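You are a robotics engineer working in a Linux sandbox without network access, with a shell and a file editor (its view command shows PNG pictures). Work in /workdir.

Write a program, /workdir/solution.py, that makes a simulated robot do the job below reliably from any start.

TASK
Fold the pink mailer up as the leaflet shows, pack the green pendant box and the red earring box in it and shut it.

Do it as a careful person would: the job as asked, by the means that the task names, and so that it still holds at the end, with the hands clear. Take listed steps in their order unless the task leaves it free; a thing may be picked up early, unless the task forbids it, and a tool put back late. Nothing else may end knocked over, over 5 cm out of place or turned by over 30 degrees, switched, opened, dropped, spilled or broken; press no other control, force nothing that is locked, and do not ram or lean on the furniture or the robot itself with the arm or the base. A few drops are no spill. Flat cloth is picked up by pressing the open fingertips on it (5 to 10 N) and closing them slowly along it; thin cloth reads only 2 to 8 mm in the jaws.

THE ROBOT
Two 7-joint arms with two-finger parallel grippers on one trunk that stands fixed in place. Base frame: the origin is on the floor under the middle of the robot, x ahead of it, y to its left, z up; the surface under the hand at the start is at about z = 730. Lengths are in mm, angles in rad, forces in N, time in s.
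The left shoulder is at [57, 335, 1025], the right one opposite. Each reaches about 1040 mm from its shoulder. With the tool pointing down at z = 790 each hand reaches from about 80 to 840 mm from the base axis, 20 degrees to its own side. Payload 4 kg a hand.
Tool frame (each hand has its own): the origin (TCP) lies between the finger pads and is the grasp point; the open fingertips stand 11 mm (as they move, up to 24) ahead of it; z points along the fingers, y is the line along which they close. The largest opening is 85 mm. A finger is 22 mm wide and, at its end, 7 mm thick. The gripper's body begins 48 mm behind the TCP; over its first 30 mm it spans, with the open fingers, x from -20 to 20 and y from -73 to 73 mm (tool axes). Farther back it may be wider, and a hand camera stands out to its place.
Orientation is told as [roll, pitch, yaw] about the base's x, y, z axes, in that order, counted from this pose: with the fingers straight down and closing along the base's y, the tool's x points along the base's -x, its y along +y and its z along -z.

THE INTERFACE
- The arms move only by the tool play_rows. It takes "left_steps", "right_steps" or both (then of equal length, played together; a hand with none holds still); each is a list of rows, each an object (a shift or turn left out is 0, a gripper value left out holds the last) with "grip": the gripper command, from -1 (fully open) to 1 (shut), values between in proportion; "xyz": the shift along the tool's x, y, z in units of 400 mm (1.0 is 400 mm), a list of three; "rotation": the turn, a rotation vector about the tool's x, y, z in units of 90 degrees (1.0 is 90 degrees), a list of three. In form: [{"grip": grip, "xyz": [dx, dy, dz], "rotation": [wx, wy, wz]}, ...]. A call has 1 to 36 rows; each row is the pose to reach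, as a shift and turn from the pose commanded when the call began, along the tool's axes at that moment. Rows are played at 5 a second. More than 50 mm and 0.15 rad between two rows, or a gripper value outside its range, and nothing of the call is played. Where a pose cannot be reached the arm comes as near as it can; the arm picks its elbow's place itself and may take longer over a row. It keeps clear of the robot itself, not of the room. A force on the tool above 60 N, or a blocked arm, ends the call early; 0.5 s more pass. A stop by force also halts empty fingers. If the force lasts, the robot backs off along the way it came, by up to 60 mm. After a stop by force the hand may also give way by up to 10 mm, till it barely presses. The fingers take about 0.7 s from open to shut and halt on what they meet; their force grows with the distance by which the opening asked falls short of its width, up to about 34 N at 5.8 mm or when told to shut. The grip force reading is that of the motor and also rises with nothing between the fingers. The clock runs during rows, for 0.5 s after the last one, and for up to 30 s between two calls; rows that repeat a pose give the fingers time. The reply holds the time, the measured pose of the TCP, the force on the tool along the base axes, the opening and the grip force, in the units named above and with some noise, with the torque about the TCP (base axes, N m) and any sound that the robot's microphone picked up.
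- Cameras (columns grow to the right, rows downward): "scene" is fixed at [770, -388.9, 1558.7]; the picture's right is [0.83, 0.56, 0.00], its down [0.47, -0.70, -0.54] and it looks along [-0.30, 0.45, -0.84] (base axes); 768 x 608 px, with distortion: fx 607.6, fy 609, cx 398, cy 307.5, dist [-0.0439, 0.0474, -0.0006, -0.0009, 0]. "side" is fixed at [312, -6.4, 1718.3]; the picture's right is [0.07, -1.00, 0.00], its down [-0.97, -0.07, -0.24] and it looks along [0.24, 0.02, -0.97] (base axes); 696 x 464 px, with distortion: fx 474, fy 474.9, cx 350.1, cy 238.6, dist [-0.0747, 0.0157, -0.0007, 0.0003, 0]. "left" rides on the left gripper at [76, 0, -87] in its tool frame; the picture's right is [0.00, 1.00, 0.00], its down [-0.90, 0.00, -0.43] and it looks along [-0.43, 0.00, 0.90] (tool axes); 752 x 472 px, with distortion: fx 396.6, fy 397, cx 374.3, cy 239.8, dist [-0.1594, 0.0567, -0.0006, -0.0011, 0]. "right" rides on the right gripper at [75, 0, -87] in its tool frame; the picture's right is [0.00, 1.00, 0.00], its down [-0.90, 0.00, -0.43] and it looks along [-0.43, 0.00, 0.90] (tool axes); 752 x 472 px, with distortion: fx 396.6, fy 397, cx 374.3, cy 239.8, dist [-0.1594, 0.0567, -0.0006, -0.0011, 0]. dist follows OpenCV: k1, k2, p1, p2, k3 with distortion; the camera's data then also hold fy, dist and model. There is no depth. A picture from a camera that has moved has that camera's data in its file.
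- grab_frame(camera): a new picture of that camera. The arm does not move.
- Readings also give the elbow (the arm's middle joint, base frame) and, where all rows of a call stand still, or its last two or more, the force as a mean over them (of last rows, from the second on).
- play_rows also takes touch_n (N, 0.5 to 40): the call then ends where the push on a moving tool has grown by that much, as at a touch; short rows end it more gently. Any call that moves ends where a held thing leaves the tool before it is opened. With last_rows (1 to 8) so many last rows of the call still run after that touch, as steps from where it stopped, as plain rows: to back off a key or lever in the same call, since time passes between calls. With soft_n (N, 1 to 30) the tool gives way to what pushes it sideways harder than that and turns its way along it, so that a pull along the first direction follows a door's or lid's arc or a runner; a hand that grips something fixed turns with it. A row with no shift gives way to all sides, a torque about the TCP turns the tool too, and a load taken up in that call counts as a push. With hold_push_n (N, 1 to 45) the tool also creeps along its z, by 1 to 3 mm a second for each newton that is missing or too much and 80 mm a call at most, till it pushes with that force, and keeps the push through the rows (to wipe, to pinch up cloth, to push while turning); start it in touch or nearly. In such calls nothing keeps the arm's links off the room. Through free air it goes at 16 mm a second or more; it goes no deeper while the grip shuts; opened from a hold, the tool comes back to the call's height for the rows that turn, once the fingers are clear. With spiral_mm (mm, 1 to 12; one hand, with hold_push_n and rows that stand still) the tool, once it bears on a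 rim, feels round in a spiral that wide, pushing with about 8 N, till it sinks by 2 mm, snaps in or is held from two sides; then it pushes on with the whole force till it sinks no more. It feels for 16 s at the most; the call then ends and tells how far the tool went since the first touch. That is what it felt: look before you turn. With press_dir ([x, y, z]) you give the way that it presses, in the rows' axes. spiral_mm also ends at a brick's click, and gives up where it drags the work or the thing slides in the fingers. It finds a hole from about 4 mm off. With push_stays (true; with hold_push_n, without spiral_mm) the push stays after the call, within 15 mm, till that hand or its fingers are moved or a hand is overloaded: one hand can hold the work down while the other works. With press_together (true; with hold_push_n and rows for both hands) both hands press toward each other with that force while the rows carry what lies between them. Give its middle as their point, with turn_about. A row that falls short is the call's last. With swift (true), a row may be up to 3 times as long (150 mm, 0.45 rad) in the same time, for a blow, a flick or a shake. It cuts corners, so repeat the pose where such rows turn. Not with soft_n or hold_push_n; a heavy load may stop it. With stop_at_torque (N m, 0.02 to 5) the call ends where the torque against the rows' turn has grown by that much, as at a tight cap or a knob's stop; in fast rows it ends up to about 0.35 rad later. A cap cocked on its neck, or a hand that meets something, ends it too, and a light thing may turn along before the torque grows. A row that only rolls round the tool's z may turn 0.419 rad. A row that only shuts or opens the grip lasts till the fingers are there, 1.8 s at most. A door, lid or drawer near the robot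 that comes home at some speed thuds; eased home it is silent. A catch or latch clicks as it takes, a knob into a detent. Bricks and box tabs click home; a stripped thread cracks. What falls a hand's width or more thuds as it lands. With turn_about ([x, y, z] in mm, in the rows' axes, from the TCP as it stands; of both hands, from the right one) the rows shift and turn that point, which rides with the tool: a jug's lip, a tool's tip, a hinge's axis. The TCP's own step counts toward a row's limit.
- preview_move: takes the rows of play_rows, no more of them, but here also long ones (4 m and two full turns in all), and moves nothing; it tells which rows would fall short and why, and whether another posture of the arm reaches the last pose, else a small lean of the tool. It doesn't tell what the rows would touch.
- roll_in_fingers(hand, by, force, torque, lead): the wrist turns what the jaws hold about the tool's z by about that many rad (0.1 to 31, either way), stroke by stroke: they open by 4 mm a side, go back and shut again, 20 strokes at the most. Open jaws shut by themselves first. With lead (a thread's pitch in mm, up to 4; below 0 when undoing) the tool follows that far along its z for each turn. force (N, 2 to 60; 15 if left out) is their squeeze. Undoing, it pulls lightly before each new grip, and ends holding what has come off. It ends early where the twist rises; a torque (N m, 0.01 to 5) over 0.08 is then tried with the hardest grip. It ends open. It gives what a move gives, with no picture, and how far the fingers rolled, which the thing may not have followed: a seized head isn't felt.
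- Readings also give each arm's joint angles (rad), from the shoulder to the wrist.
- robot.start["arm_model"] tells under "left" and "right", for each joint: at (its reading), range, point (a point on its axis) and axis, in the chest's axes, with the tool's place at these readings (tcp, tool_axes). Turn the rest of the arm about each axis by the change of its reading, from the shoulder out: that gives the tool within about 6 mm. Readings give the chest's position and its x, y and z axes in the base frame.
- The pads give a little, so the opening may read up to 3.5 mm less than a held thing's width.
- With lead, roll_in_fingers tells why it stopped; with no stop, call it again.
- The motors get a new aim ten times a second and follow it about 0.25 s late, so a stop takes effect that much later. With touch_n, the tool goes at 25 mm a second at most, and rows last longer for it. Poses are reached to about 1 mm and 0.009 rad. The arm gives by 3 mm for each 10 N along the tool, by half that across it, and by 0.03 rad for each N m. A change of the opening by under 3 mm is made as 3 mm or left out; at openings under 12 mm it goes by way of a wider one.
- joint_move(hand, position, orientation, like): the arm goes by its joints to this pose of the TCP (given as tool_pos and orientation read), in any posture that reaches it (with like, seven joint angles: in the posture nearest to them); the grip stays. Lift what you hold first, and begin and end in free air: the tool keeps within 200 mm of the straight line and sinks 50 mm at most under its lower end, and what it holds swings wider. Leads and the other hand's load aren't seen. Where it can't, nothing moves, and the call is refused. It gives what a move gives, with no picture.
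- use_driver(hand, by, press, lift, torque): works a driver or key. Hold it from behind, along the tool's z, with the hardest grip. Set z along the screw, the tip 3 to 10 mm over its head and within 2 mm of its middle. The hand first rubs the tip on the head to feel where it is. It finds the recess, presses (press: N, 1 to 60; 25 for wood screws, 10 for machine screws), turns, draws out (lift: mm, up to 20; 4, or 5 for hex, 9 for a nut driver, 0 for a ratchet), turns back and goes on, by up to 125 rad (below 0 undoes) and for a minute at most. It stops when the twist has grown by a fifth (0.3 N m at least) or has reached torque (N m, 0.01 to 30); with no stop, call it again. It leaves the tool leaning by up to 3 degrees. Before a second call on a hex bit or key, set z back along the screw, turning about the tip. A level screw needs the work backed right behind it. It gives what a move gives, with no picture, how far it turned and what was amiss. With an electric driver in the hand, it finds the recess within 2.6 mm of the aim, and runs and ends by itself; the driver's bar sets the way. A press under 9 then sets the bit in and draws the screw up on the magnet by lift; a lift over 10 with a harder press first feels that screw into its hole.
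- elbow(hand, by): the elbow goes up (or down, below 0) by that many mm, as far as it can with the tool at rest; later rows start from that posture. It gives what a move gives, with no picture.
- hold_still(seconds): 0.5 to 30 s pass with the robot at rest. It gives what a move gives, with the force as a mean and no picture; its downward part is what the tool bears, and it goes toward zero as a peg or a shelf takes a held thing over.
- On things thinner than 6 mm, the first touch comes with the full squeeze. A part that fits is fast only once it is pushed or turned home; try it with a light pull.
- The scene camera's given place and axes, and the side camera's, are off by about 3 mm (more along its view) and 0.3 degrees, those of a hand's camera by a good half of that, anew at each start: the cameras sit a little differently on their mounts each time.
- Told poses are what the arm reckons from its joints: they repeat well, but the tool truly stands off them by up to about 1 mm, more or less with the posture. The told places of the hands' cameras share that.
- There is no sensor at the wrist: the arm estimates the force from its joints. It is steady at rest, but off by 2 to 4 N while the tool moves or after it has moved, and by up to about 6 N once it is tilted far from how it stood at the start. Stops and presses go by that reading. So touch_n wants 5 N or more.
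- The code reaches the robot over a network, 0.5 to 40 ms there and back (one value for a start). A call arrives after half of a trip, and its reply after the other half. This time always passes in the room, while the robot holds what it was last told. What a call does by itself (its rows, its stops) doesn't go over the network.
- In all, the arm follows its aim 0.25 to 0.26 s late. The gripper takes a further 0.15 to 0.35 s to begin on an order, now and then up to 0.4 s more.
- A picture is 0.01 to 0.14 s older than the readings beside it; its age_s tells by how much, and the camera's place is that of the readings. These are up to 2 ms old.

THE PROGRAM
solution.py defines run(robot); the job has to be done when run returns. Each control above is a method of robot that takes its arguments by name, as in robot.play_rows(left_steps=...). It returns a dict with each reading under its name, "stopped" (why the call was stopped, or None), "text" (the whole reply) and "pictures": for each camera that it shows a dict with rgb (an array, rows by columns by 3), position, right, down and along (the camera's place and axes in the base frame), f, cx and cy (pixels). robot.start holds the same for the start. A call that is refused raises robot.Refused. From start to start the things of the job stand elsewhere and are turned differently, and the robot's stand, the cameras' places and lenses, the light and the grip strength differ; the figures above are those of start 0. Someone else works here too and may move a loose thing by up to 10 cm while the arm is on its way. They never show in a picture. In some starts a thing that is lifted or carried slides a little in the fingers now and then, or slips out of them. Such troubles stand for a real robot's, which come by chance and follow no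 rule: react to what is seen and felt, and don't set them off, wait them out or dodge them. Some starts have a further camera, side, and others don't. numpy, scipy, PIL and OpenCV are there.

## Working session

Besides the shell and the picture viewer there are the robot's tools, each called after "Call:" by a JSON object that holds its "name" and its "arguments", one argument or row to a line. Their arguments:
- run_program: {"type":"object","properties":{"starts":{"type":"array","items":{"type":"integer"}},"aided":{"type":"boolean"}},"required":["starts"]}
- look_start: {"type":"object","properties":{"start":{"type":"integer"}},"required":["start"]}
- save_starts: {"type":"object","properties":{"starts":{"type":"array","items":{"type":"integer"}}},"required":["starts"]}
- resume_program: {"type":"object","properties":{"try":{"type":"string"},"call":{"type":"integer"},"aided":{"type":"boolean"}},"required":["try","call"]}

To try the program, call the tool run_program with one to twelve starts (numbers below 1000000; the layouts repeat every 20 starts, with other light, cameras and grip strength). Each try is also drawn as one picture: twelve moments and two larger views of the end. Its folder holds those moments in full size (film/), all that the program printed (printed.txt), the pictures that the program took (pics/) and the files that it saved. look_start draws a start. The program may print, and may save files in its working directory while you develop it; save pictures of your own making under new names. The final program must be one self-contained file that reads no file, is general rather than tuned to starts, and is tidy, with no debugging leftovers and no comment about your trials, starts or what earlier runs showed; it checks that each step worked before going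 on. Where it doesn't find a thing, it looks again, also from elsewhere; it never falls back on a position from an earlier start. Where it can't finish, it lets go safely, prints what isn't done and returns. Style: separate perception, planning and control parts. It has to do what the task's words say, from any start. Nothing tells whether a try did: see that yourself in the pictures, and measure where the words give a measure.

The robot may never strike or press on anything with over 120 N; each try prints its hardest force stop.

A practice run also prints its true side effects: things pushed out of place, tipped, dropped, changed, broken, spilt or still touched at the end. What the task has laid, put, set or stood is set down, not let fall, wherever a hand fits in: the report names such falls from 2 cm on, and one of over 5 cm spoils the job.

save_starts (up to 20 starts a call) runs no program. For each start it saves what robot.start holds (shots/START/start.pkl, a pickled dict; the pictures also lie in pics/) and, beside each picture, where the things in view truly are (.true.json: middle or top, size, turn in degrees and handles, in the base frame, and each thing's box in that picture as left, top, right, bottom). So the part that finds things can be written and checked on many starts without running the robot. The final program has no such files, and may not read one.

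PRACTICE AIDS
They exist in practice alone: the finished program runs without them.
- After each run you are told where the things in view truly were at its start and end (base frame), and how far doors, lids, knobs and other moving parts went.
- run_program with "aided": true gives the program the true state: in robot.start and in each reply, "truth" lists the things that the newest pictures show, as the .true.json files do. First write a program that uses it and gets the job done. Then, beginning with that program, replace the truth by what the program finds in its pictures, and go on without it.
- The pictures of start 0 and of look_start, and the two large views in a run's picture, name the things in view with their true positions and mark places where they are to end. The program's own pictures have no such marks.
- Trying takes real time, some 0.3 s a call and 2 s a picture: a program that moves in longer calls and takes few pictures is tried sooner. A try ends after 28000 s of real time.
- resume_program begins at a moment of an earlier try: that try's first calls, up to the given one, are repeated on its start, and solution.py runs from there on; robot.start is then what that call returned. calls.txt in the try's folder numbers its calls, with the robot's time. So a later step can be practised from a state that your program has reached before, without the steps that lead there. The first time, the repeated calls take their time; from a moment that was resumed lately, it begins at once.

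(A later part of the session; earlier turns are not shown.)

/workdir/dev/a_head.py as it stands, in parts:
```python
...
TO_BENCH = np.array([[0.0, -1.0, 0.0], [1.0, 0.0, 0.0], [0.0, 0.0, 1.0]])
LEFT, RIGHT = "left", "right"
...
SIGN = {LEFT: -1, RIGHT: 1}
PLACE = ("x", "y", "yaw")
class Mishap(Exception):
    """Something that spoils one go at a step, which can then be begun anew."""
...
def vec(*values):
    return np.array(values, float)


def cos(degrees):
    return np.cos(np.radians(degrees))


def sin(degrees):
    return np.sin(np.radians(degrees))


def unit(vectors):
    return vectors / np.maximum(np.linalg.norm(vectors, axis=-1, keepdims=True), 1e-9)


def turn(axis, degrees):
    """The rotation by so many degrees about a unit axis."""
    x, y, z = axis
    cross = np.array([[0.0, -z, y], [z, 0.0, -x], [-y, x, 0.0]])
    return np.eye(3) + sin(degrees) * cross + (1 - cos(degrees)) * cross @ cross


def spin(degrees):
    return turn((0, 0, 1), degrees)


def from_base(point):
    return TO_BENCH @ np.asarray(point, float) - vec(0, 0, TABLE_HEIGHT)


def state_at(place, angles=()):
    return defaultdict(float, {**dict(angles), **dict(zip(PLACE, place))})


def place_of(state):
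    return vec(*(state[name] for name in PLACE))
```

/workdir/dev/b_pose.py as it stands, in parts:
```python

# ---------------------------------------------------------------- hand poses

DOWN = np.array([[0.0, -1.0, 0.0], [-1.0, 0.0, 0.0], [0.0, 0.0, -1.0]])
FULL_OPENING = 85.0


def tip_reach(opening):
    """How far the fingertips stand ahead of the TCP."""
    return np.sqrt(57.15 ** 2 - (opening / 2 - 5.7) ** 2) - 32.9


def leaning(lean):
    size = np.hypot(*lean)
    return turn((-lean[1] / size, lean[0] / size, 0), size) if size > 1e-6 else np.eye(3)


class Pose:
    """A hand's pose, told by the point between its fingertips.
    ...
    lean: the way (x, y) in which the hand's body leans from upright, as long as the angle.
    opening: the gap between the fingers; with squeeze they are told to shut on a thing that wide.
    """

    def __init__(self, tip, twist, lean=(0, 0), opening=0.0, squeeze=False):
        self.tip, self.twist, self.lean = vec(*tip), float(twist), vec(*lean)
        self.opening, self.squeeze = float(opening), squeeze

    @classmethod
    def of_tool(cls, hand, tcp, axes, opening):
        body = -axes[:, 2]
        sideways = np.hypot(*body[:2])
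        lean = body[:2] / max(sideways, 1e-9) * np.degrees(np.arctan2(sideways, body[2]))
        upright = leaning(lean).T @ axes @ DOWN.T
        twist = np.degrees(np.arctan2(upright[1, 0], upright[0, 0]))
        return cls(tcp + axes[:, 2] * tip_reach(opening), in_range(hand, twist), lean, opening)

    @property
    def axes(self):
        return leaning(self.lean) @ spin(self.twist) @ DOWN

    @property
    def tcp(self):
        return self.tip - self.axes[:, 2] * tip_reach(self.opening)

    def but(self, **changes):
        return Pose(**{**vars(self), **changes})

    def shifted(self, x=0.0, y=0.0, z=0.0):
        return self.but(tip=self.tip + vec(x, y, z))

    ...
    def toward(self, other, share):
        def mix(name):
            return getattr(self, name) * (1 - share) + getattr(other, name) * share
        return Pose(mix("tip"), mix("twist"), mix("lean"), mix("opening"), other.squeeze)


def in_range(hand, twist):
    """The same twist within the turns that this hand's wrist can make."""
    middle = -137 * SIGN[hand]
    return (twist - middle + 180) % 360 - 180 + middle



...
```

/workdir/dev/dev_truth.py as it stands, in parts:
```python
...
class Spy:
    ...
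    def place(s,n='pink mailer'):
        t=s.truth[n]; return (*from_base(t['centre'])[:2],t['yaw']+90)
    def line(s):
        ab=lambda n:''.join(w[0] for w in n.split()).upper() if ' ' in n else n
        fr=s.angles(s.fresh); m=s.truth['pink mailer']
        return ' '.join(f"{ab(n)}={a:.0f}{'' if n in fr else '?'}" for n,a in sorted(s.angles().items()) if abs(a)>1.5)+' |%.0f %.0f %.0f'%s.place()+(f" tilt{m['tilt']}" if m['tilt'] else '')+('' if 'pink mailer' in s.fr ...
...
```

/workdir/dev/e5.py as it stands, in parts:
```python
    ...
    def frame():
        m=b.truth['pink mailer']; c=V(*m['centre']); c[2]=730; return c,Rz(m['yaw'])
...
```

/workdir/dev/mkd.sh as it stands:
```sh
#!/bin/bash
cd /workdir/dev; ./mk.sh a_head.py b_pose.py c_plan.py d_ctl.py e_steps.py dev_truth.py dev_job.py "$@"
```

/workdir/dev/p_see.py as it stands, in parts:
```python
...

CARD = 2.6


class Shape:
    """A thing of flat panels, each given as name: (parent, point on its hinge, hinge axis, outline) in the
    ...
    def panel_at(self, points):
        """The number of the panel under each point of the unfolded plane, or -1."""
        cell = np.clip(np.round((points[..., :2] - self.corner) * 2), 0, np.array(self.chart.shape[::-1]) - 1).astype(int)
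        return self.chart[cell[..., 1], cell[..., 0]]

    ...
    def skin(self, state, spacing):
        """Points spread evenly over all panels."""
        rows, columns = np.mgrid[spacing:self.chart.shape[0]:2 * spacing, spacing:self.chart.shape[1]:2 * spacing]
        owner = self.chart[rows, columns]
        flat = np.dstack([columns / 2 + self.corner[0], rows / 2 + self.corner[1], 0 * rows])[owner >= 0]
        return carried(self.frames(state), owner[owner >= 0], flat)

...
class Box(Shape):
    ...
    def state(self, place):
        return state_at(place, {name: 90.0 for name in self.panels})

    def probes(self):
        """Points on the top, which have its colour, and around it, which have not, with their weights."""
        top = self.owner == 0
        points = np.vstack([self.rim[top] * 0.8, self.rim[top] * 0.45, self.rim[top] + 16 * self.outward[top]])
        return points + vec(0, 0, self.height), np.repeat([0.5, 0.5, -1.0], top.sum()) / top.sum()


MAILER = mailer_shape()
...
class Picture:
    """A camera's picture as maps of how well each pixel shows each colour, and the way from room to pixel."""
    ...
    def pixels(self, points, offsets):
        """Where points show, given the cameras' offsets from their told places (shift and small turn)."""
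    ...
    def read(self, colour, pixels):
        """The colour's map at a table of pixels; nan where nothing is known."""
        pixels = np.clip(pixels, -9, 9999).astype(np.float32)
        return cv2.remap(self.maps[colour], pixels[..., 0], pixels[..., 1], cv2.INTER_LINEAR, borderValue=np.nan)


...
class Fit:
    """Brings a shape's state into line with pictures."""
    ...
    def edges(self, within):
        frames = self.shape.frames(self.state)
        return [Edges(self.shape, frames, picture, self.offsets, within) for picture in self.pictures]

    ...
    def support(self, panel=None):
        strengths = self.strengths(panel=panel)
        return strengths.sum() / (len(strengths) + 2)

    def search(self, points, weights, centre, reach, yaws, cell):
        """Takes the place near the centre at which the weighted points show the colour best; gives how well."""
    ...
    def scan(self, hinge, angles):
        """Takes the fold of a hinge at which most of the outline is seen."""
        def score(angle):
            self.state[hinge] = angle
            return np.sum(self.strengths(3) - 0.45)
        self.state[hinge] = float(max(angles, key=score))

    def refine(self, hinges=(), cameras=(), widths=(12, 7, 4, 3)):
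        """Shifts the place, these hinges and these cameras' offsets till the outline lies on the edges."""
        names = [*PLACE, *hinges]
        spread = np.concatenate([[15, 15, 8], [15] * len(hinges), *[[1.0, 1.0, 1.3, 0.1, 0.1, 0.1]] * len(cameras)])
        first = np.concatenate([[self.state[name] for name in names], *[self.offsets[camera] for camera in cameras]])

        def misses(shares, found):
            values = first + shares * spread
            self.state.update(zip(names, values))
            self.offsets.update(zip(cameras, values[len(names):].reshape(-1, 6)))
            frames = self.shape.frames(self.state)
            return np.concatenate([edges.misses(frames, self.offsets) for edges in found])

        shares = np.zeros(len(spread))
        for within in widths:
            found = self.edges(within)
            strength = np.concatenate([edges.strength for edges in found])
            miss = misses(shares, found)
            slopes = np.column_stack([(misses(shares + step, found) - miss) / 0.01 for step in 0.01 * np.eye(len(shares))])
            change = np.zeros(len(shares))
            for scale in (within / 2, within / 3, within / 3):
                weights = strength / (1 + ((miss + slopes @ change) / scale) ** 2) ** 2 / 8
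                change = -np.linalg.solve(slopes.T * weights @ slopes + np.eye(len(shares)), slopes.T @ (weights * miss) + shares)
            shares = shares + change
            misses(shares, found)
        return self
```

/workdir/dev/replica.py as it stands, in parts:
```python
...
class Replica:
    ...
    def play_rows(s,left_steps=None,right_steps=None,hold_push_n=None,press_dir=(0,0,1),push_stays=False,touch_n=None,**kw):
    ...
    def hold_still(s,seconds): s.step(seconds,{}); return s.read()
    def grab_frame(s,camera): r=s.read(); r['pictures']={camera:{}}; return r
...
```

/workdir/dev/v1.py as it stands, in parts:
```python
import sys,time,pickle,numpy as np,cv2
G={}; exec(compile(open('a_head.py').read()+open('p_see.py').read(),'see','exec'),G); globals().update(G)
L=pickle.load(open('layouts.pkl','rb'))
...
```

View /workdir/view/z.png

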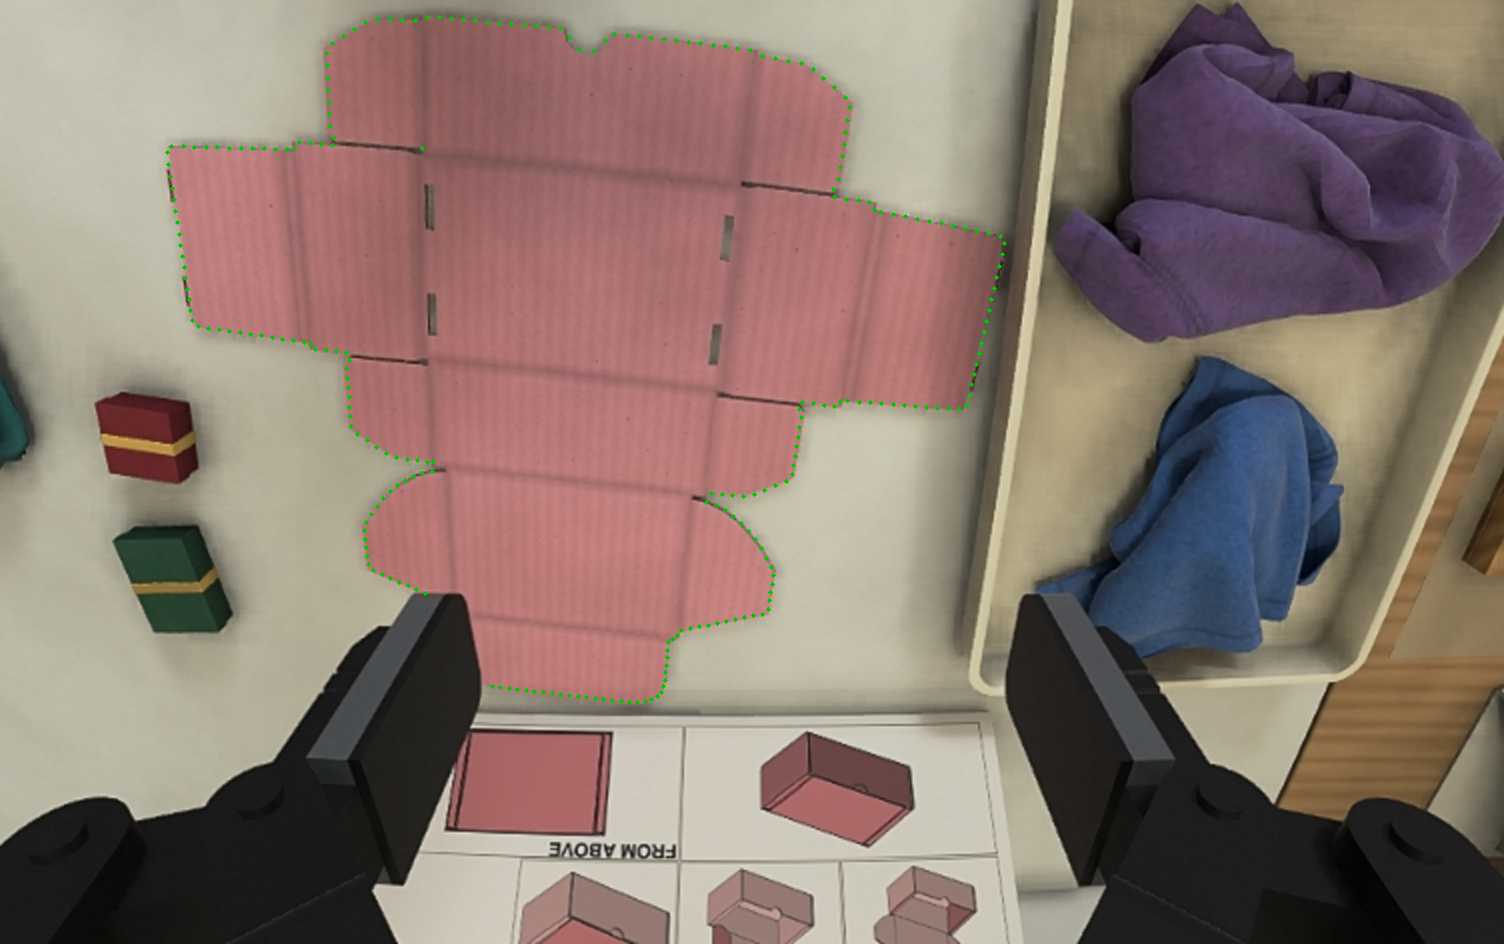

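```bash
cd /workdir/dev; cat > p_eyes.py <<'E'

SIGHTED = 0.55
CELL = 6.0
MAP_X, MAP_Y = np.meshgrid(np.arange(-620, 520, CELL), np.arange(140, 920, CELL))


class Eyes:
    """Takes pictures and finds the mailer, the boxes and the free table in them."""

    def __init__(self, robot):
        self.robot = robot
        self.fixed = [camera for camera in robot.start["pictures"] if camera not in SIGN]
        self.offsets = defaultdict(lambda: np.zeros(6))

    def take(self, *cameras):
        return [Picture(camera, self.robot.grab_frame(camera=camera)["pictures"][camera]) for camera in cameras]

    def search_mailer(self, state, pictures, reach, turning):
        """The state moved to where the pictures show most of the mailer's colour, and the share seen."""
        fit, points = Fit(MAILER, state, pictures, self.offsets), MAILER.skin(state_at((0, 0, 0), state), 20)
        yaws = state["yaw"] + np.arange(-turning, turning, 5)
        share = fit.search(points, np.full(len(points), 1 / len(points)), place_of(state), reach, yaws, 7)
        return fit.state, share

    def calibrate(self, blank, pictures):
        """Learns the hand cameras' offsets from several views of the flat blank; gives its state, or None
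        if the views disagree."""
        fit = Fit(MAILER, blank, pictures, self.offsets).refine().refine(cameras=list(SIGN), widths=(6, 3, 3))
        if min(Fit(MAILER, fit.state, [picture], fit.offsets).support() for picture in pictures) < SIGHTED:
            return None
        self.offsets = fit.offsets
        return fit.state

    def follow_mailer(self, state, pictures, hinges=()):
        """The mailer's state, starting from the expected one; these hinges may have any fold. None if the
        mailer isn't seen."""
        freedom = {name: 15 if name in hinges else 4 for name in list(MAILER.panels)[1:]}

        def settled(first):
            fit = Fit(MAILER, first, pictures, self.offsets).refine(freedom)
            for hinge in hinges:
                fit.scan(hinge, np.arange(-8, 150, 4))
            return fit.refine(freedom, widths=(6, 4, 3))

        fit = settled(state)
        if fit.support() < 0.7:
            fit = max(fit, settled(self.search_mailer(fit.state, pictures, 150, 45)[0]), key=Fit.support)
        return fit if fit.support() > SIGHTED else None

    def has_moved(self, state, pictures):
        """Whether close views, which may show little of the mailer, speak against this state."""
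        strengths = Fit(MAILER, state, pictures, self.offsets).strengths(within=9)
        return len(strengths) > 25 and strengths.mean() < 0.4

    def find_box(self, box, pictures, centre, reach):
        """The box's place, or None."""
        fit = Fit(box, box.state((0, 0, 0)), pictures, self.offsets)
        if fit.search(*box.probes(), centre, reach, range(-90, 90, 10), 4) < 0.3:
            return None
        coarse, fit.pictures = place_of(fit.state), [picture for picture in pictures if picture.camera in SIGN]
        return place_of(fit.state) if fit.refine(widths=(8, 5, 3)).support() > 0.3 else coarse

    def clutter(self, pictures, blank):
        """A map of the bench: 1 where no picture shows bare table or the blank, a little where none shows anything."""
        points = np.dstack([MAP_X, MAP_Y, 0 * MAP_X])
        seen = np.array([picture.read("not table", picture.pixels(points, self.offsets)) for picture in pictures])
        clutter = np.nan_to_num(np.fmin.reduce(seen).round(), nan=0.05)
        covered = MAILER.panel_at((points - vec(blank["x"], blank["y"], 0)) @ spin(blank["yaw"])) >= 0
        return np.where(ndimage.binary_dilation(covered, iterations=2), 0, ndimage.grey_opening(clutter, 2))

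E
python3 - <<'E'
s=open('p_see.py').read()
s=s.replace('''    def refine(self, hinges=(), cameras=(), widths=(12, 7, 4, 3)):
        """Shifts the place, these hinges and these cameras' offsets till the outline lies on the edges."""
        names = [*PLACE, *hinges]
        spread = np.concatenate([[15, 15, 8], [15] * len(hinges), *[[1.0, 1.0, 1.3, 0.1, 0.1, 0.1]] * len(cameras)])''','''    def refine(self, freedom=(), cameras=(), widths=(12, 7, 4, 3)):
        """Shifts the place, the hinges that are given some freedom and these cameras' offsets till the
        outline lies on the edges."""
        names = {"x": 15, "y": 15, "yaw": 8, **dict(freedom)}
        spread = np.concatenate([list(names.values()), *[[1.0, 1.0, 1.3, 0.1, 0.1, 0.1]] * len(cameras)])''')
s=s.replace("CARD = 2.6\n\n\nclass Shape","CARD = 2.6\n\n\nclass Shape")
open('p_see.py','w').write(s)

s=open('b_pose.py').read()
s=s.replace("# ---------------------------------------------------------------- hand poses","# ---------------------------------------------------------------- planning: hand poses and reach")
s=s.replace('''FULL_OPENING = 85.0
''','''FULL_OPENING = 85.0
SHOULDER = {LEFT: vec(-335, 57, 295), RIGHT: vec(335, 57, 295)}
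''')
s=s.replace('''    @classmethod
    def of_tool(cls, hand, tcp, axes, opening):
        body = -axes[:, 2]
        sideways = np.hypot(*body[:2])
        lean = body[:2] / max(sideways, 1e-9) * np.degrees(np.arctan2(sideways, body[2]))
        upright = leaning(lean).T @ axes @ DOWN.T
        twist = np.degrees(np.arctan2(upright[1, 0], upright[0, 0]))
        return cls(tcp + axes[:, 2] * tip_reach(opening), in_range(hand, twist), lean, opening)

''','')
s=s.replace('''    def shifted(self''','''    def turned_to(self, axes):
        body = -axes[:, 2]
        lean = unit(body[:2]) * np.degrees(np.arctan2(np.hypot(*body[:2]), body[2]))
        upright = leaning(lean).T @ axes @ DOWN.T
        twist = np.degrees(np.arctan2(upright[1, 0], upright[0, 0]))
        return self.but(twist=nearest_turn(twist, self.twist), lean=lean)

    def swung(self, degrees):
        """Turned about the line along which the fingers close."""
        return self.turned_to(self.axes @ turn((0, 1, 0), degrees))

    def shifted(self''')
a=s.index("def in_range"); 
s=s[:a]+'''def nearest_turn(angle, middle):
    return (angle - middle + 180) % 360 - 180 + middle


def in_range(hand, twist):
    """The same twist within the turns that this hand's wrist can make."""
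    return nearest_turn(twist, -137 * SIGN[hand])


def placed(hand, pose, place):
    """A pose in the frame of a thing at the place (x, y, yaw) as that hand's pose in the bench frame."""
    x, y, yaw = place
    turned = spin(yaw)
    return pose.but(tip=turned @ pose.tip + vec(x, y, 0), twist=in_range(hand, pose.twist + yaw),
                    lean=turned[:2, :2] @ pose.lean)


def reach_margin(hand, pose):
    """How far the pose is from where the arm is stretched, doubled up or at the end of its twist."""
    distance = np.linalg.norm(pose.tcp - 310 * pose.axes[:, 2] - SHOULDER[hand])
    return min(distance - 240, 735 - distance, 3 * (40 - SIGN[hand] * pose.twist))


def easiest(options, poses_of):
    """The first option for which all (hand, pose) are well within reach, or else the one nearest to that."""
    return max(options, key=lambda option: min(35, *(reach_margin(hand, pose) for hand, pose in poses_of(option))))

'''
open('b_pose.py','w').write(s)
E
cat > c_plan.py <<'E'

# ---------------------------------------------------------------- planning: where to work

FLAT_ROOM = ((-278, 278, -45, 90), (-150, 150, 0, 315))
FOLDING_ROOM = ((-278, 278, -85, 110), (-150, 150, 0, 230))
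BOX_ROOM = ((-65, 65, -65, 65),)


def within(room, place, x, y, margin=0.0):
    """Whether (x, y) lies in one of the rectangles (left, right, near, far) about the place."""
    x, y = x - place[0], y - place[1]
    return np.any([(left - margin < x) & (x < right + margin) & (near - margin < y) & (y < far + margin)
                   for left, right, near, far in room], axis=0)


def free_place(clutter, room, cost):
    """The cheapest place on the map that has the room free around it."""
    steps = np.arange(-55, 56) * CELL
    overlap = cv2.filter2D(clutter, -1, within(room, (0, 0), *np.meshgrid(steps, steps)).astype(float))
    best = np.argmin(cost + 12 * overlap)
    return vec(MAP_X.flat[best], MAP_Y.flat[best], 0)


def work_places(clutter, boxes):
    """Where the blank is to lie while its lid is still flat, and where it is folded after that."""
    for x, y, _ in boxes:
        clutter = np.where(np.hypot(MAP_X - x, MAP_Y - y) < 56, 0, clutter)
    folding = free_place(clutter, FOLDING_ROOM, np.hypot(MAP_X + 60, MAP_Y - 415 + 0.1 * MAP_X))
    return free_place(clutter, FLAT_ROOM, np.hypot(MAP_X - folding[0], MAP_Y - 380)), folding


def in_the_way(work, x, y):
    """Whether a box at (x, y) would hinder the folding at the work places."""
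    return within(FLAT_ROOM, work[0], x, y, 25) | within(FOLDING_ROOM, work[1], x, y, 25)


def parking_place(clutter, work, place, taken):
    """A free place for a box that is in the way, clear of the rooms (room, place) that are taken."""
    barred = in_the_way(work, MAP_X - 20, MAP_Y - 20) | (MAP_X < work[1][0])
    for room, other in taken:
        barred |= within(room, other, MAP_X, MAP_Y)
    clutter = np.where(np.hypot(MAP_X - place[0], MAP_Y - place[1]) < 56, 0, clutter)
    return free_place(clutter, BOX_ROOM, np.hypot(MAP_X - place[0], MAP_Y - place[1]) + 1000 * barred)


# ---------------------------------------------------------------- planning: the hands' ways
# Ways that either hand may take are told for the right one, in the mailer's frame.

HALF_FINGER = 11.0
WALL_HINGE, WALL = 54.0, 64.0
SIDE_HINGE, SIDE, SIDE_Y = 83.0, 65.2, -4.0
LID_HINGE, LID, WING_HINGE = vec(55.4, 66.3), 104.6, 71.5
UPRIGHT = 91.5


def lookout(twist=0.0):
    """From here the hand's camera sees the whole mailer."""
    return Pose((127, -24, 292), twist, (26, -1), FULL_OPENING)


def edge_lifts(hinge, length):
    """Two ways of an upright finger's face, as (distance from the floor's middle, height). On the first it
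    is pushed against the edge of a flat panel and takes it up by friction, far enough to leave it ajar.
    On the second it meets the edge from lower down and stays under it."""
    first = [(hinge + 3 + length * cos(angle), length * sin(angle)) for angle in [0] * 6 + list(range(3, 37, 3))]
    second = [(hinge + length + 8, 0), (hinge + length - 6, 0)]
    return first, second + [(hinge + (length - 6) * cos(angle), length * sin(angle) - 12) for angle in (18, 26, 34, 42)]


def on_wall(angle, radius=50.0):
    """(distance from the floor's middle, height) of a point on the outside of a wall folded that far."""
    return (WALL_HINGE + radius * cos(angle) + CARD / 2 * sin(angle),
            CARD / 2 + radius * sin(angle) - CARD / 2 * cos(angle))


def face_at(way_in, x, along, height, lean=0.0, side_lean=0.0):
    """Shut fingers outside the front (way_in 1) or the back (-1) wall, with their leading corner there."""
    pose = Pose((x, -way_in * along, height), -180, (side_lean, -way_in * lean))
    return pose.but(tip=pose.tip - way_in * HALF_FINGER * pose.axes[:, 0])


def front_lifting_ways(side_lean):
    """The ways that take up the front wall's edge and that fold the wall, and the other hand's hold."""
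    first, second = ([face_at(1, -26, along, height + 7 * abs(sin(side_lean)), side_lean=side_lean) for along, height in way]
                     for way in edge_lifts(WALL_HINGE, WALL))
    away = side_lean + 12 if side_lean < 0 else max(side_lean, 12)
    push = [face_at(1, -26, 84, 36, side_lean=(side_lean + away) / 2), face_at(1, -26, 68, 44, side_lean=away)]
    fold = push + [face_at(1, -26, *on_wall(angle), side_lean=away) for angle in (90, 104, 118)]
    return first, second, fold, Pose((-38, 32, 5), -180, (-32, 6))


def front_pinch(floor, wall, opening=CARD, sunk=0.0, swing=0.0):
    """The hand on the front wall, with the floor raised about its back edge and the wall at that angle to
    the table. It is swung toward its own side by so much."""
    hinge = vec(WALL_HINGE, CARD / 2) + (2 * WALL_HINGE - sunk) * vec(-cos(floor), sin(floor))
    y, z = hinge + 33 * vec(-cos(wall), sin(wall))
    return Pose((30, y, z), -90, (0, wall - 90), opening, squeeze=opening == CARD).swung(swing)


def tipping_ways(swing):
    """The pinching hand's ways that tip the floor up over the held lid, that ease it back and lay it down."""
    def way(*steps):
        return [front_pinch(floor, wall, sunk=sunk, swing=swing) for floor, wall, sunk in steps]
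    over = way((15, 85, 0), (30, 92, 0), (45, 99, 0.5), (60, 106, 1), (75, 112, 1.5), (90, 116, 2), (102, 118, 2), (115, 120, 2))
    down = way(*[(floor, 110, 0) for floor in (52, 39, 26, 13, 0, 0, 0, 0, 0, 0)], (0, 96, 0), (0, 84, 0))
    return over, over[-2:3:-1] + way((66, 110, 0)), down


def lid_hold():
    return Pose((50, 190, 5), -180, (30, 4))


def side_hold():
    """Open fingertips on the flat side, outside the sweep of the ears."""
    return Pose((143, 0, 8), -270, (27, 0), 76)


def overbending_way(way_in, side_lean, last):
    """The left hand's way that folds the front (way_in 1) or the back (-1) wall far beyond upright."""
    leans = (0,) * 7 if way_in > 0 else (32, 32, 28, 20, 12, 5, 0)
    way = [face_at(way_in, 45, *on_wall(angle), lean=lean, side_lean=side_lean)
           for angle, lean in zip((52, 75, 90, 105, 120, 135, last), leans)]
    return way if way_in > 0 else way[2:]


def way_under_lid(side_lean):
    """The left hand's way from over the leaning lid down behind it and in to the back wall."""
    return [face_at(-1, 45, *step, side_lean=side_lean) for step in
            ((60, 255, 0), (215, 255, -8), (215, 150, 0), (150, 140, 15), (110, 140, 28), (76, 140, 32), (66, 90, 32))]


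def floor_hold(x=45):
    """Shut fingers on the floor, leaning away from the other side."""
    return Pose((x, -8, 4), -270, (np.interp(x, (36, 45), (14, 12)), -2))


def ear_way(way_in, last):
    """The way round the hinge of the front (way_in 1) or the back (-1) ear."""
    way = []
    for angle in np.linspace(-20, last, 11):
        x, y = vec(80, -56) + 33 * vec(cos(angle), sin(angle))
        x, y = vec(x, y) + np.hypot(7 * sin(angle), 12 * cos(angle)) * vec(sin(angle), -cos(angle))
        swing = np.interp(angle, (20, 150), (4, 8) if way_in > 0 else (0, 12))
        way.append(Pose((x, way_in * y, 14), 0, (48, way_in * swing)))
    return way


def side_lifting_ways():
    """The ways that take up the flat side's end, that raise the whole side and that leave it."""
    def face(x, z):
        return Pose((x + HALF_FINGER, 0, z), -90)
    first, second = ([face(*point) for point in way] for way in edge_lifts(152, 65))
    arc = [face(SIDE_HINGE + 104 * cos(angle), 104 * sin(angle)) for angle in (36, 48, 60, 72, 84, 93)]
    return first, second, [face(183, 47)] + arc, [arc[3], face(190, 100), face(204, 140).but(lean=(15, 0))]


def strip_clamp(outer, lean, opening=CARD, out=3.0, push=0.0):
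    """The hand over the narrow strip between the outer and the inner wall, with the outer one raised that far."""
    x, z = vec(SIDE_HINGE, CARD / 2) + (SIDE - push) * vec(cos(outer), sin(outer)) + out * vec(sin(lean), cos(lean))
    return Pose((x, SIDE_Y, z), 0, (lean, -2), opening, squeeze=opening == CARD)


def straddle(inner, outer):
    """The hand with its pads' ends at these two points (x, z)."""
    across = vec(*inner) - vec(*outer)
    x, z = (vec(*inner) + vec(*outer)) / 2
    return Pose((x, SIDE_Y, z), 0, (np.degrees(np.arctan2(across[1], -across[0])), -3), np.linalg.norm(across))


def rolling_way():
    """The way from outside the half-raised side until the fingers hang on both sides of it."""
    return [straddle(inner, outer) for inner, outer in (
        ((150, 88), (173, 49)), ((100, 84), (122, 44)), ((78, 92), (100, 52)), ((60, 92), (84.5, 54)),
        ((42, 78), (84.5, 46)), ((42, 52), (84.5, 36)), ((48, 36), (84.5, 30)), ((52, 22), (84.3, 22)),
        ((52, 10), (84.3, 10)))]


def side_squeeze(opening, height=10.0):
    """The hand round the rolled side, with its outer pad flat on the outer wall."""
    return Pose((84.3 - opening / 2, SIDE_Y, height), 0, (0, -3), opening, squeeze=opening < 10)


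def side_top(opening, height):
    """The hand over the side's top, closing along it."""
    return Pose((82 if opening else 79, 0, height), -270, (0, -3), opening)


def box_grip(box, lean):
    """The hand round a box, in the box's own frame."""
    return Pose((0, 0, 7), 0, (0, -lean), box.width, squeeze=True)


def box_berth(grip, side):
    """That grip with the box on the mailer's floor, on the left (side -1) or the right (1). The hand is
    tilted toward the middle so that its links pass over the side wall."""
    tilt = 13
    tilted = grip.turned_to(turn((0, 1, 0), -tilt * side) @ grip.axes)
    return tilted.but(tip=(33.5 * side, 3, CARD + grip.opening / 2 * sin(tilt) + grip.tip[2]))


def along_lid(lid, distance, flap=None, beyond=0.0):
    """(y, z) on the outside of the lid, raised that far, or of the flap, folded that far."""
    point = LID_HINGE + distance * vec(-cos(lid), sin(lid))
    slope = lid if flap is None else lid - flap
    return point + beyond * vec(-cos(slope), sin(slope)) + CARD / 2 * vec(sin(slope), cos(slope))


def lid_clamp(opening=CARD):
    """The hand on the upright lid, reaching in over the flat wing."""
    y, z = along_lid(UPRIGHT, 51) - vec(CARD / 2, 0)
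    return Pose((55, y, z), -270, (48, 1), opening, squeeze=opening == CARD)


def flap_way(last):
    """The left hand's way over the top of the upright lid, folding the flap."""
    way = []
    for angle in np.linspace(-14, last, 10):
        normal = vec(sin(UPRIGHT - angle), cos(UPRIGHT - angle))
        y, z = along_lid(UPRIGHT, LID, angle, 40) + 6.8 * abs(normal[0]) * normal
        way.append(Pose((0, y, z + 4), 90, (-20, 0)))
    return way


def wing_way(give, last):
    """The way round the wing's hinge. The lid gives way to the push by that much."""
    way = []
    for angle in np.linspace(-22, last, 10):
        x, y = vec(WING_HINGE, 56.8) + 38 * vec(cos(angle), -sin(angle))
        x, y = vec(x, y) + (2 + np.hypot(5 * sin(angle), 7 * cos(angle))) * vec(sin(angle), cos(angle))
        y += give * np.interp(angle, (0, 40, 80, 140), (0, -0.7, 0, 1))
        way.append(Pose((x, y, 110), -90, (62, np.interp(angle, (40, 160), (0, -22)))))
    return way


def load_hold_way():
    """The way under the flap onto the box that lies on the hand's side of the mailer."""
    return [Pose(tip, -270, (4, lean)) for tip, lean in (
        ((150, -55, 90), 0), ((32, -50, 82), -10), ((32, -24, 74), -12), ((32, -14, 45), -12), ((32, -5, 26), -12))]


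def backstop():
    """Shut fingers against the back wall."""
    return Pose((0, 66, 36), -180, (35, 28))


def lid_straddle(lid, flap, beyond=36.0):
    """The hand with its front pad's end on the flap. Once the lid is low the other one bears on it."""
    opening = 48.0
    lean = max(0.0, np.degrees(np.arcsin((beyond * sin(flap) + CARD / 2) / opening)) - lid)
    y, z = along_lid(lid, LID, flap, beyond) + opening / 2 * vec(cos(lean), sin(lean))
    return Pose((8, y, z), -270, (6, -lean), opening)


def lid_press(lid, lean, opening):
    """The hand with its back finger's end on the lid and the other finger clear of the flap."""
    y, z = along_lid(lid, 52) - opening / 2 * vec(cos(lean), sin(lean))
    return Pose((8, y, z), -270, (6, -lean), opening)

E
cat > d_ctl.py <<'E'

# ---------------------------------------------------------------- control

ROWS_PER_CALL = 36
ARM_GIVE = 0.5


class Hands:
    """Moves the two hands along poses in the bench frame and keeps their readings."""

    def __init__(self, robot):
        self.robot = robot
        self.reading = robot.start
        self.aim = {hand: self.measured(hand) for hand in SIGN}
        self.unloaded = {}
        self.clicks = 0

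    def measured(self, hand):
        turned = Rotation.from_euler("xyz", self.reading[hand + "_orientation"]).as_matrix()
        axes, opening = TO_BENCH @ turned @ np.diag([-1.0, 1.0, -1.0]), self.opening(hand)
        tip = from_base(self.reading[hand + "_tool_pos"]) + axes[:, 2] * tip_reach(opening)
        return Pose(tip, in_range(hand, 180), opening=opening).but(twist=-137 * SIGN[hand]).turned_to(axes)

    def opening(self, hand):
        return float(np.clip(self.reading[hand + "_width"], 0, FULL_OPENING))

    def force(self, hand):
        return TO_BENCH @ np.asarray(self.reading[hand + "_ft_force"], float)

    def resync(self, hand):
        """Takes the place that the hand has reached as its aim."""
        aim, real = self.aim[hand], self.measured(hand)
        tip = real.tcp + real.axes[:, 2] * tip_reach(aim.opening)
        self.aim[hand] = real.but(tip=tip, opening=aim.opening, squeeze=aim.squeeze)

    def rows(self, hand, poses):
        tcp, axes = self.aim[hand].tcp, self.aim[hand].axes
        return [{"xyz": (axes.T @ (pose.tcp - tcp) / 400).tolist(),
                 "rotation": (Rotation.from_matrix(axes.T @ pose.axes).as_rotvec() / (np.pi / 2)).tolist(),
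                 "grip": 1.0 if pose.squeeze else float(np.clip(1 - 2 * pose.opening / FULL_OPENING, -1, 1))}
                for pose in poses]

    def call(self, batch, options):
        """One call of the robot; tells why it was stopped, or None."""
        self.reading = self.robot.play_rows(**{hand + "_steps": self.rows(hand, poses) for hand, poses in batch.items()}, **options)
        self.clicks += sum(line.count("click") for line in self.reading["text"].splitlines() if line.startswith("heard"))
        self.aim.update({hand: poses[-1] for hand, poses in batch.items()})
        if self.reading["stopped"]:
            for hand in SIGN:
                self.resync(hand)
        for hand in batch:
            if "hold_push_n" in options or hand + " hand out of reach" in self.reading["text"]:
                self.resync(hand)
        return self.reading["stopped"]

    def play(self, poses, carrying=False, **options):
        """Plays equally long lists of poses, one for each moving hand. Card that shifts in the fingers ends
        nothing, unless a thing is being carried, and a touch that was asked for just ends the move."""
        stopped, size = None, min(ROWS_PER_CALL, len(next(iter(poses.values()))))
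        bearing = {hand: [self.aim[hand]] for hand in self.unloaded if hand not in poses}
        stopped = self.call({hand: some[:size] for hand, some in poses.items()}, options)
        if stopped and "as much as was asked" in stopped:
            return
        if stopped and (carrying or "left the tool" not in stopped):
            raise Mishap(stopped.split(";")[0])
        if stopped:
            size = int(re.search(r"row (\d+)", stopped + " row 1")[1]) - 1
            if bearing:
                self.move_both(bearing, pace=10)
        elif "hold_push_n" not in options and any(np.linalg.norm(self.aim[hand].tip - some[size - 1].tip) > 25 for hand, some in poses.items()):
            raise Mishap("a pose is out of reach")
        rest = {hand: some[size:] for hand, some in poses.items() if some[size:]}
        if rest:
            self.move_both(rest, carrying=carrying, **options)

    def move_both(self, ways, pace=45.0, turning=8.0, **options):
        """Takes each hand through its list of poses, in step, by at most pace mm and turning degrees a row."""
        last = {hand: self.aim[hand] for hand in ways}
        poses = {hand: [] for hand in ways}
        for index in range(max(len(way) for way in ways.values())):
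            goal = {hand: way[min(index, len(way) - 1)] for hand, way in ways.items()}
            count = max(rows_between(last[hand], goal[hand], pace, turning) for hand in ways)
            for hand in ways:
                poses[hand] += [last[hand].toward(goal[hand], (row + 1) / count) for row in range(count)]
            last = goal
        self.play(poses, **options)

    def move(self, hand, *way, **options):
        self.move_both({hand: way}, **options)

    def press(self, hand, force):
        """From just over a surface, bears on it with that force and with next to none along it."""
        self.unloaded[hand] = self.aim[hand]
        wanted = self.force(hand) + vec(0, 0, force)
        shift = vec(*unit((SHOULDER[hand] - self.aim[hand].tip)[:2]) * 0.11 * force, -2 - 0.38 * force)
        for _ in range(4):
            self.move(hand, *[self.aim[hand].shifted(*shift)] * 2, pace=8)
            shift = (self.force(hand) - wanted) * ARM_GIVE
            if np.linalg.norm(shift) < 2:
                break

    def ease(self, hand, height=0.0):
        """Ends a press and lifts the hand."""
        free = self.unloaded.pop(hand)
        self.move(hand, free, free.shifted(z=height), pace=14)

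    def push_along(self, hand, poses, direction, force):
        """Follows poses while pushing that way with a steady force, then backs off."""
        self.play({hand: poses}, hold_push_n=force, press_dir=(self.aim[hand].axes.T @ direction).tolist())
        self.move(hand, self.aim[hand].shifted(*-direction * (ARM_GIVE * force + 12)), pace=10)
        self.resync(hand)

    def wait(self, seconds):
        self.reading = self.robot.hold_still(seconds=seconds)


def rows_between(start, end, pace, turning):
    shift, tilt = np.linalg.norm(end.tip - start.tip), np.linalg.norm(end.lean - start.lean)
    twist, spread = abs(end.twist - start.twist), abs(end.opening - start.opening)
    if shift + tilt + spread < 1e-6:
        return max(1, int(np.ceil(twist / 22)))
    angle = np.hypot(twist + tilt * np.radians(np.linalg.norm(start.lean + end.lean)) / 4 * (twist > 0), tilt)
    swing = (shift + 24 * np.radians(tilt) + spread / 5) / 48
    return max(1, int(np.ceil(max(shift / pace, swing, angle / turning) - 1e-6)))

E
sed -i 's/return Pose(tip, in_range(hand, 180), opening=opening).but(twist=-137 \* SIGN\[hand\]).turned_to(axes)/return Pose(tip, -137 * SIGN[hand], opening=opening).turned_to(axes)/; s/        stopped, size = None, min(ROWS_PER_CALL/        size = min(ROWS_PER_CALL/' d_ctl.py
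```

```text
(no output)
```

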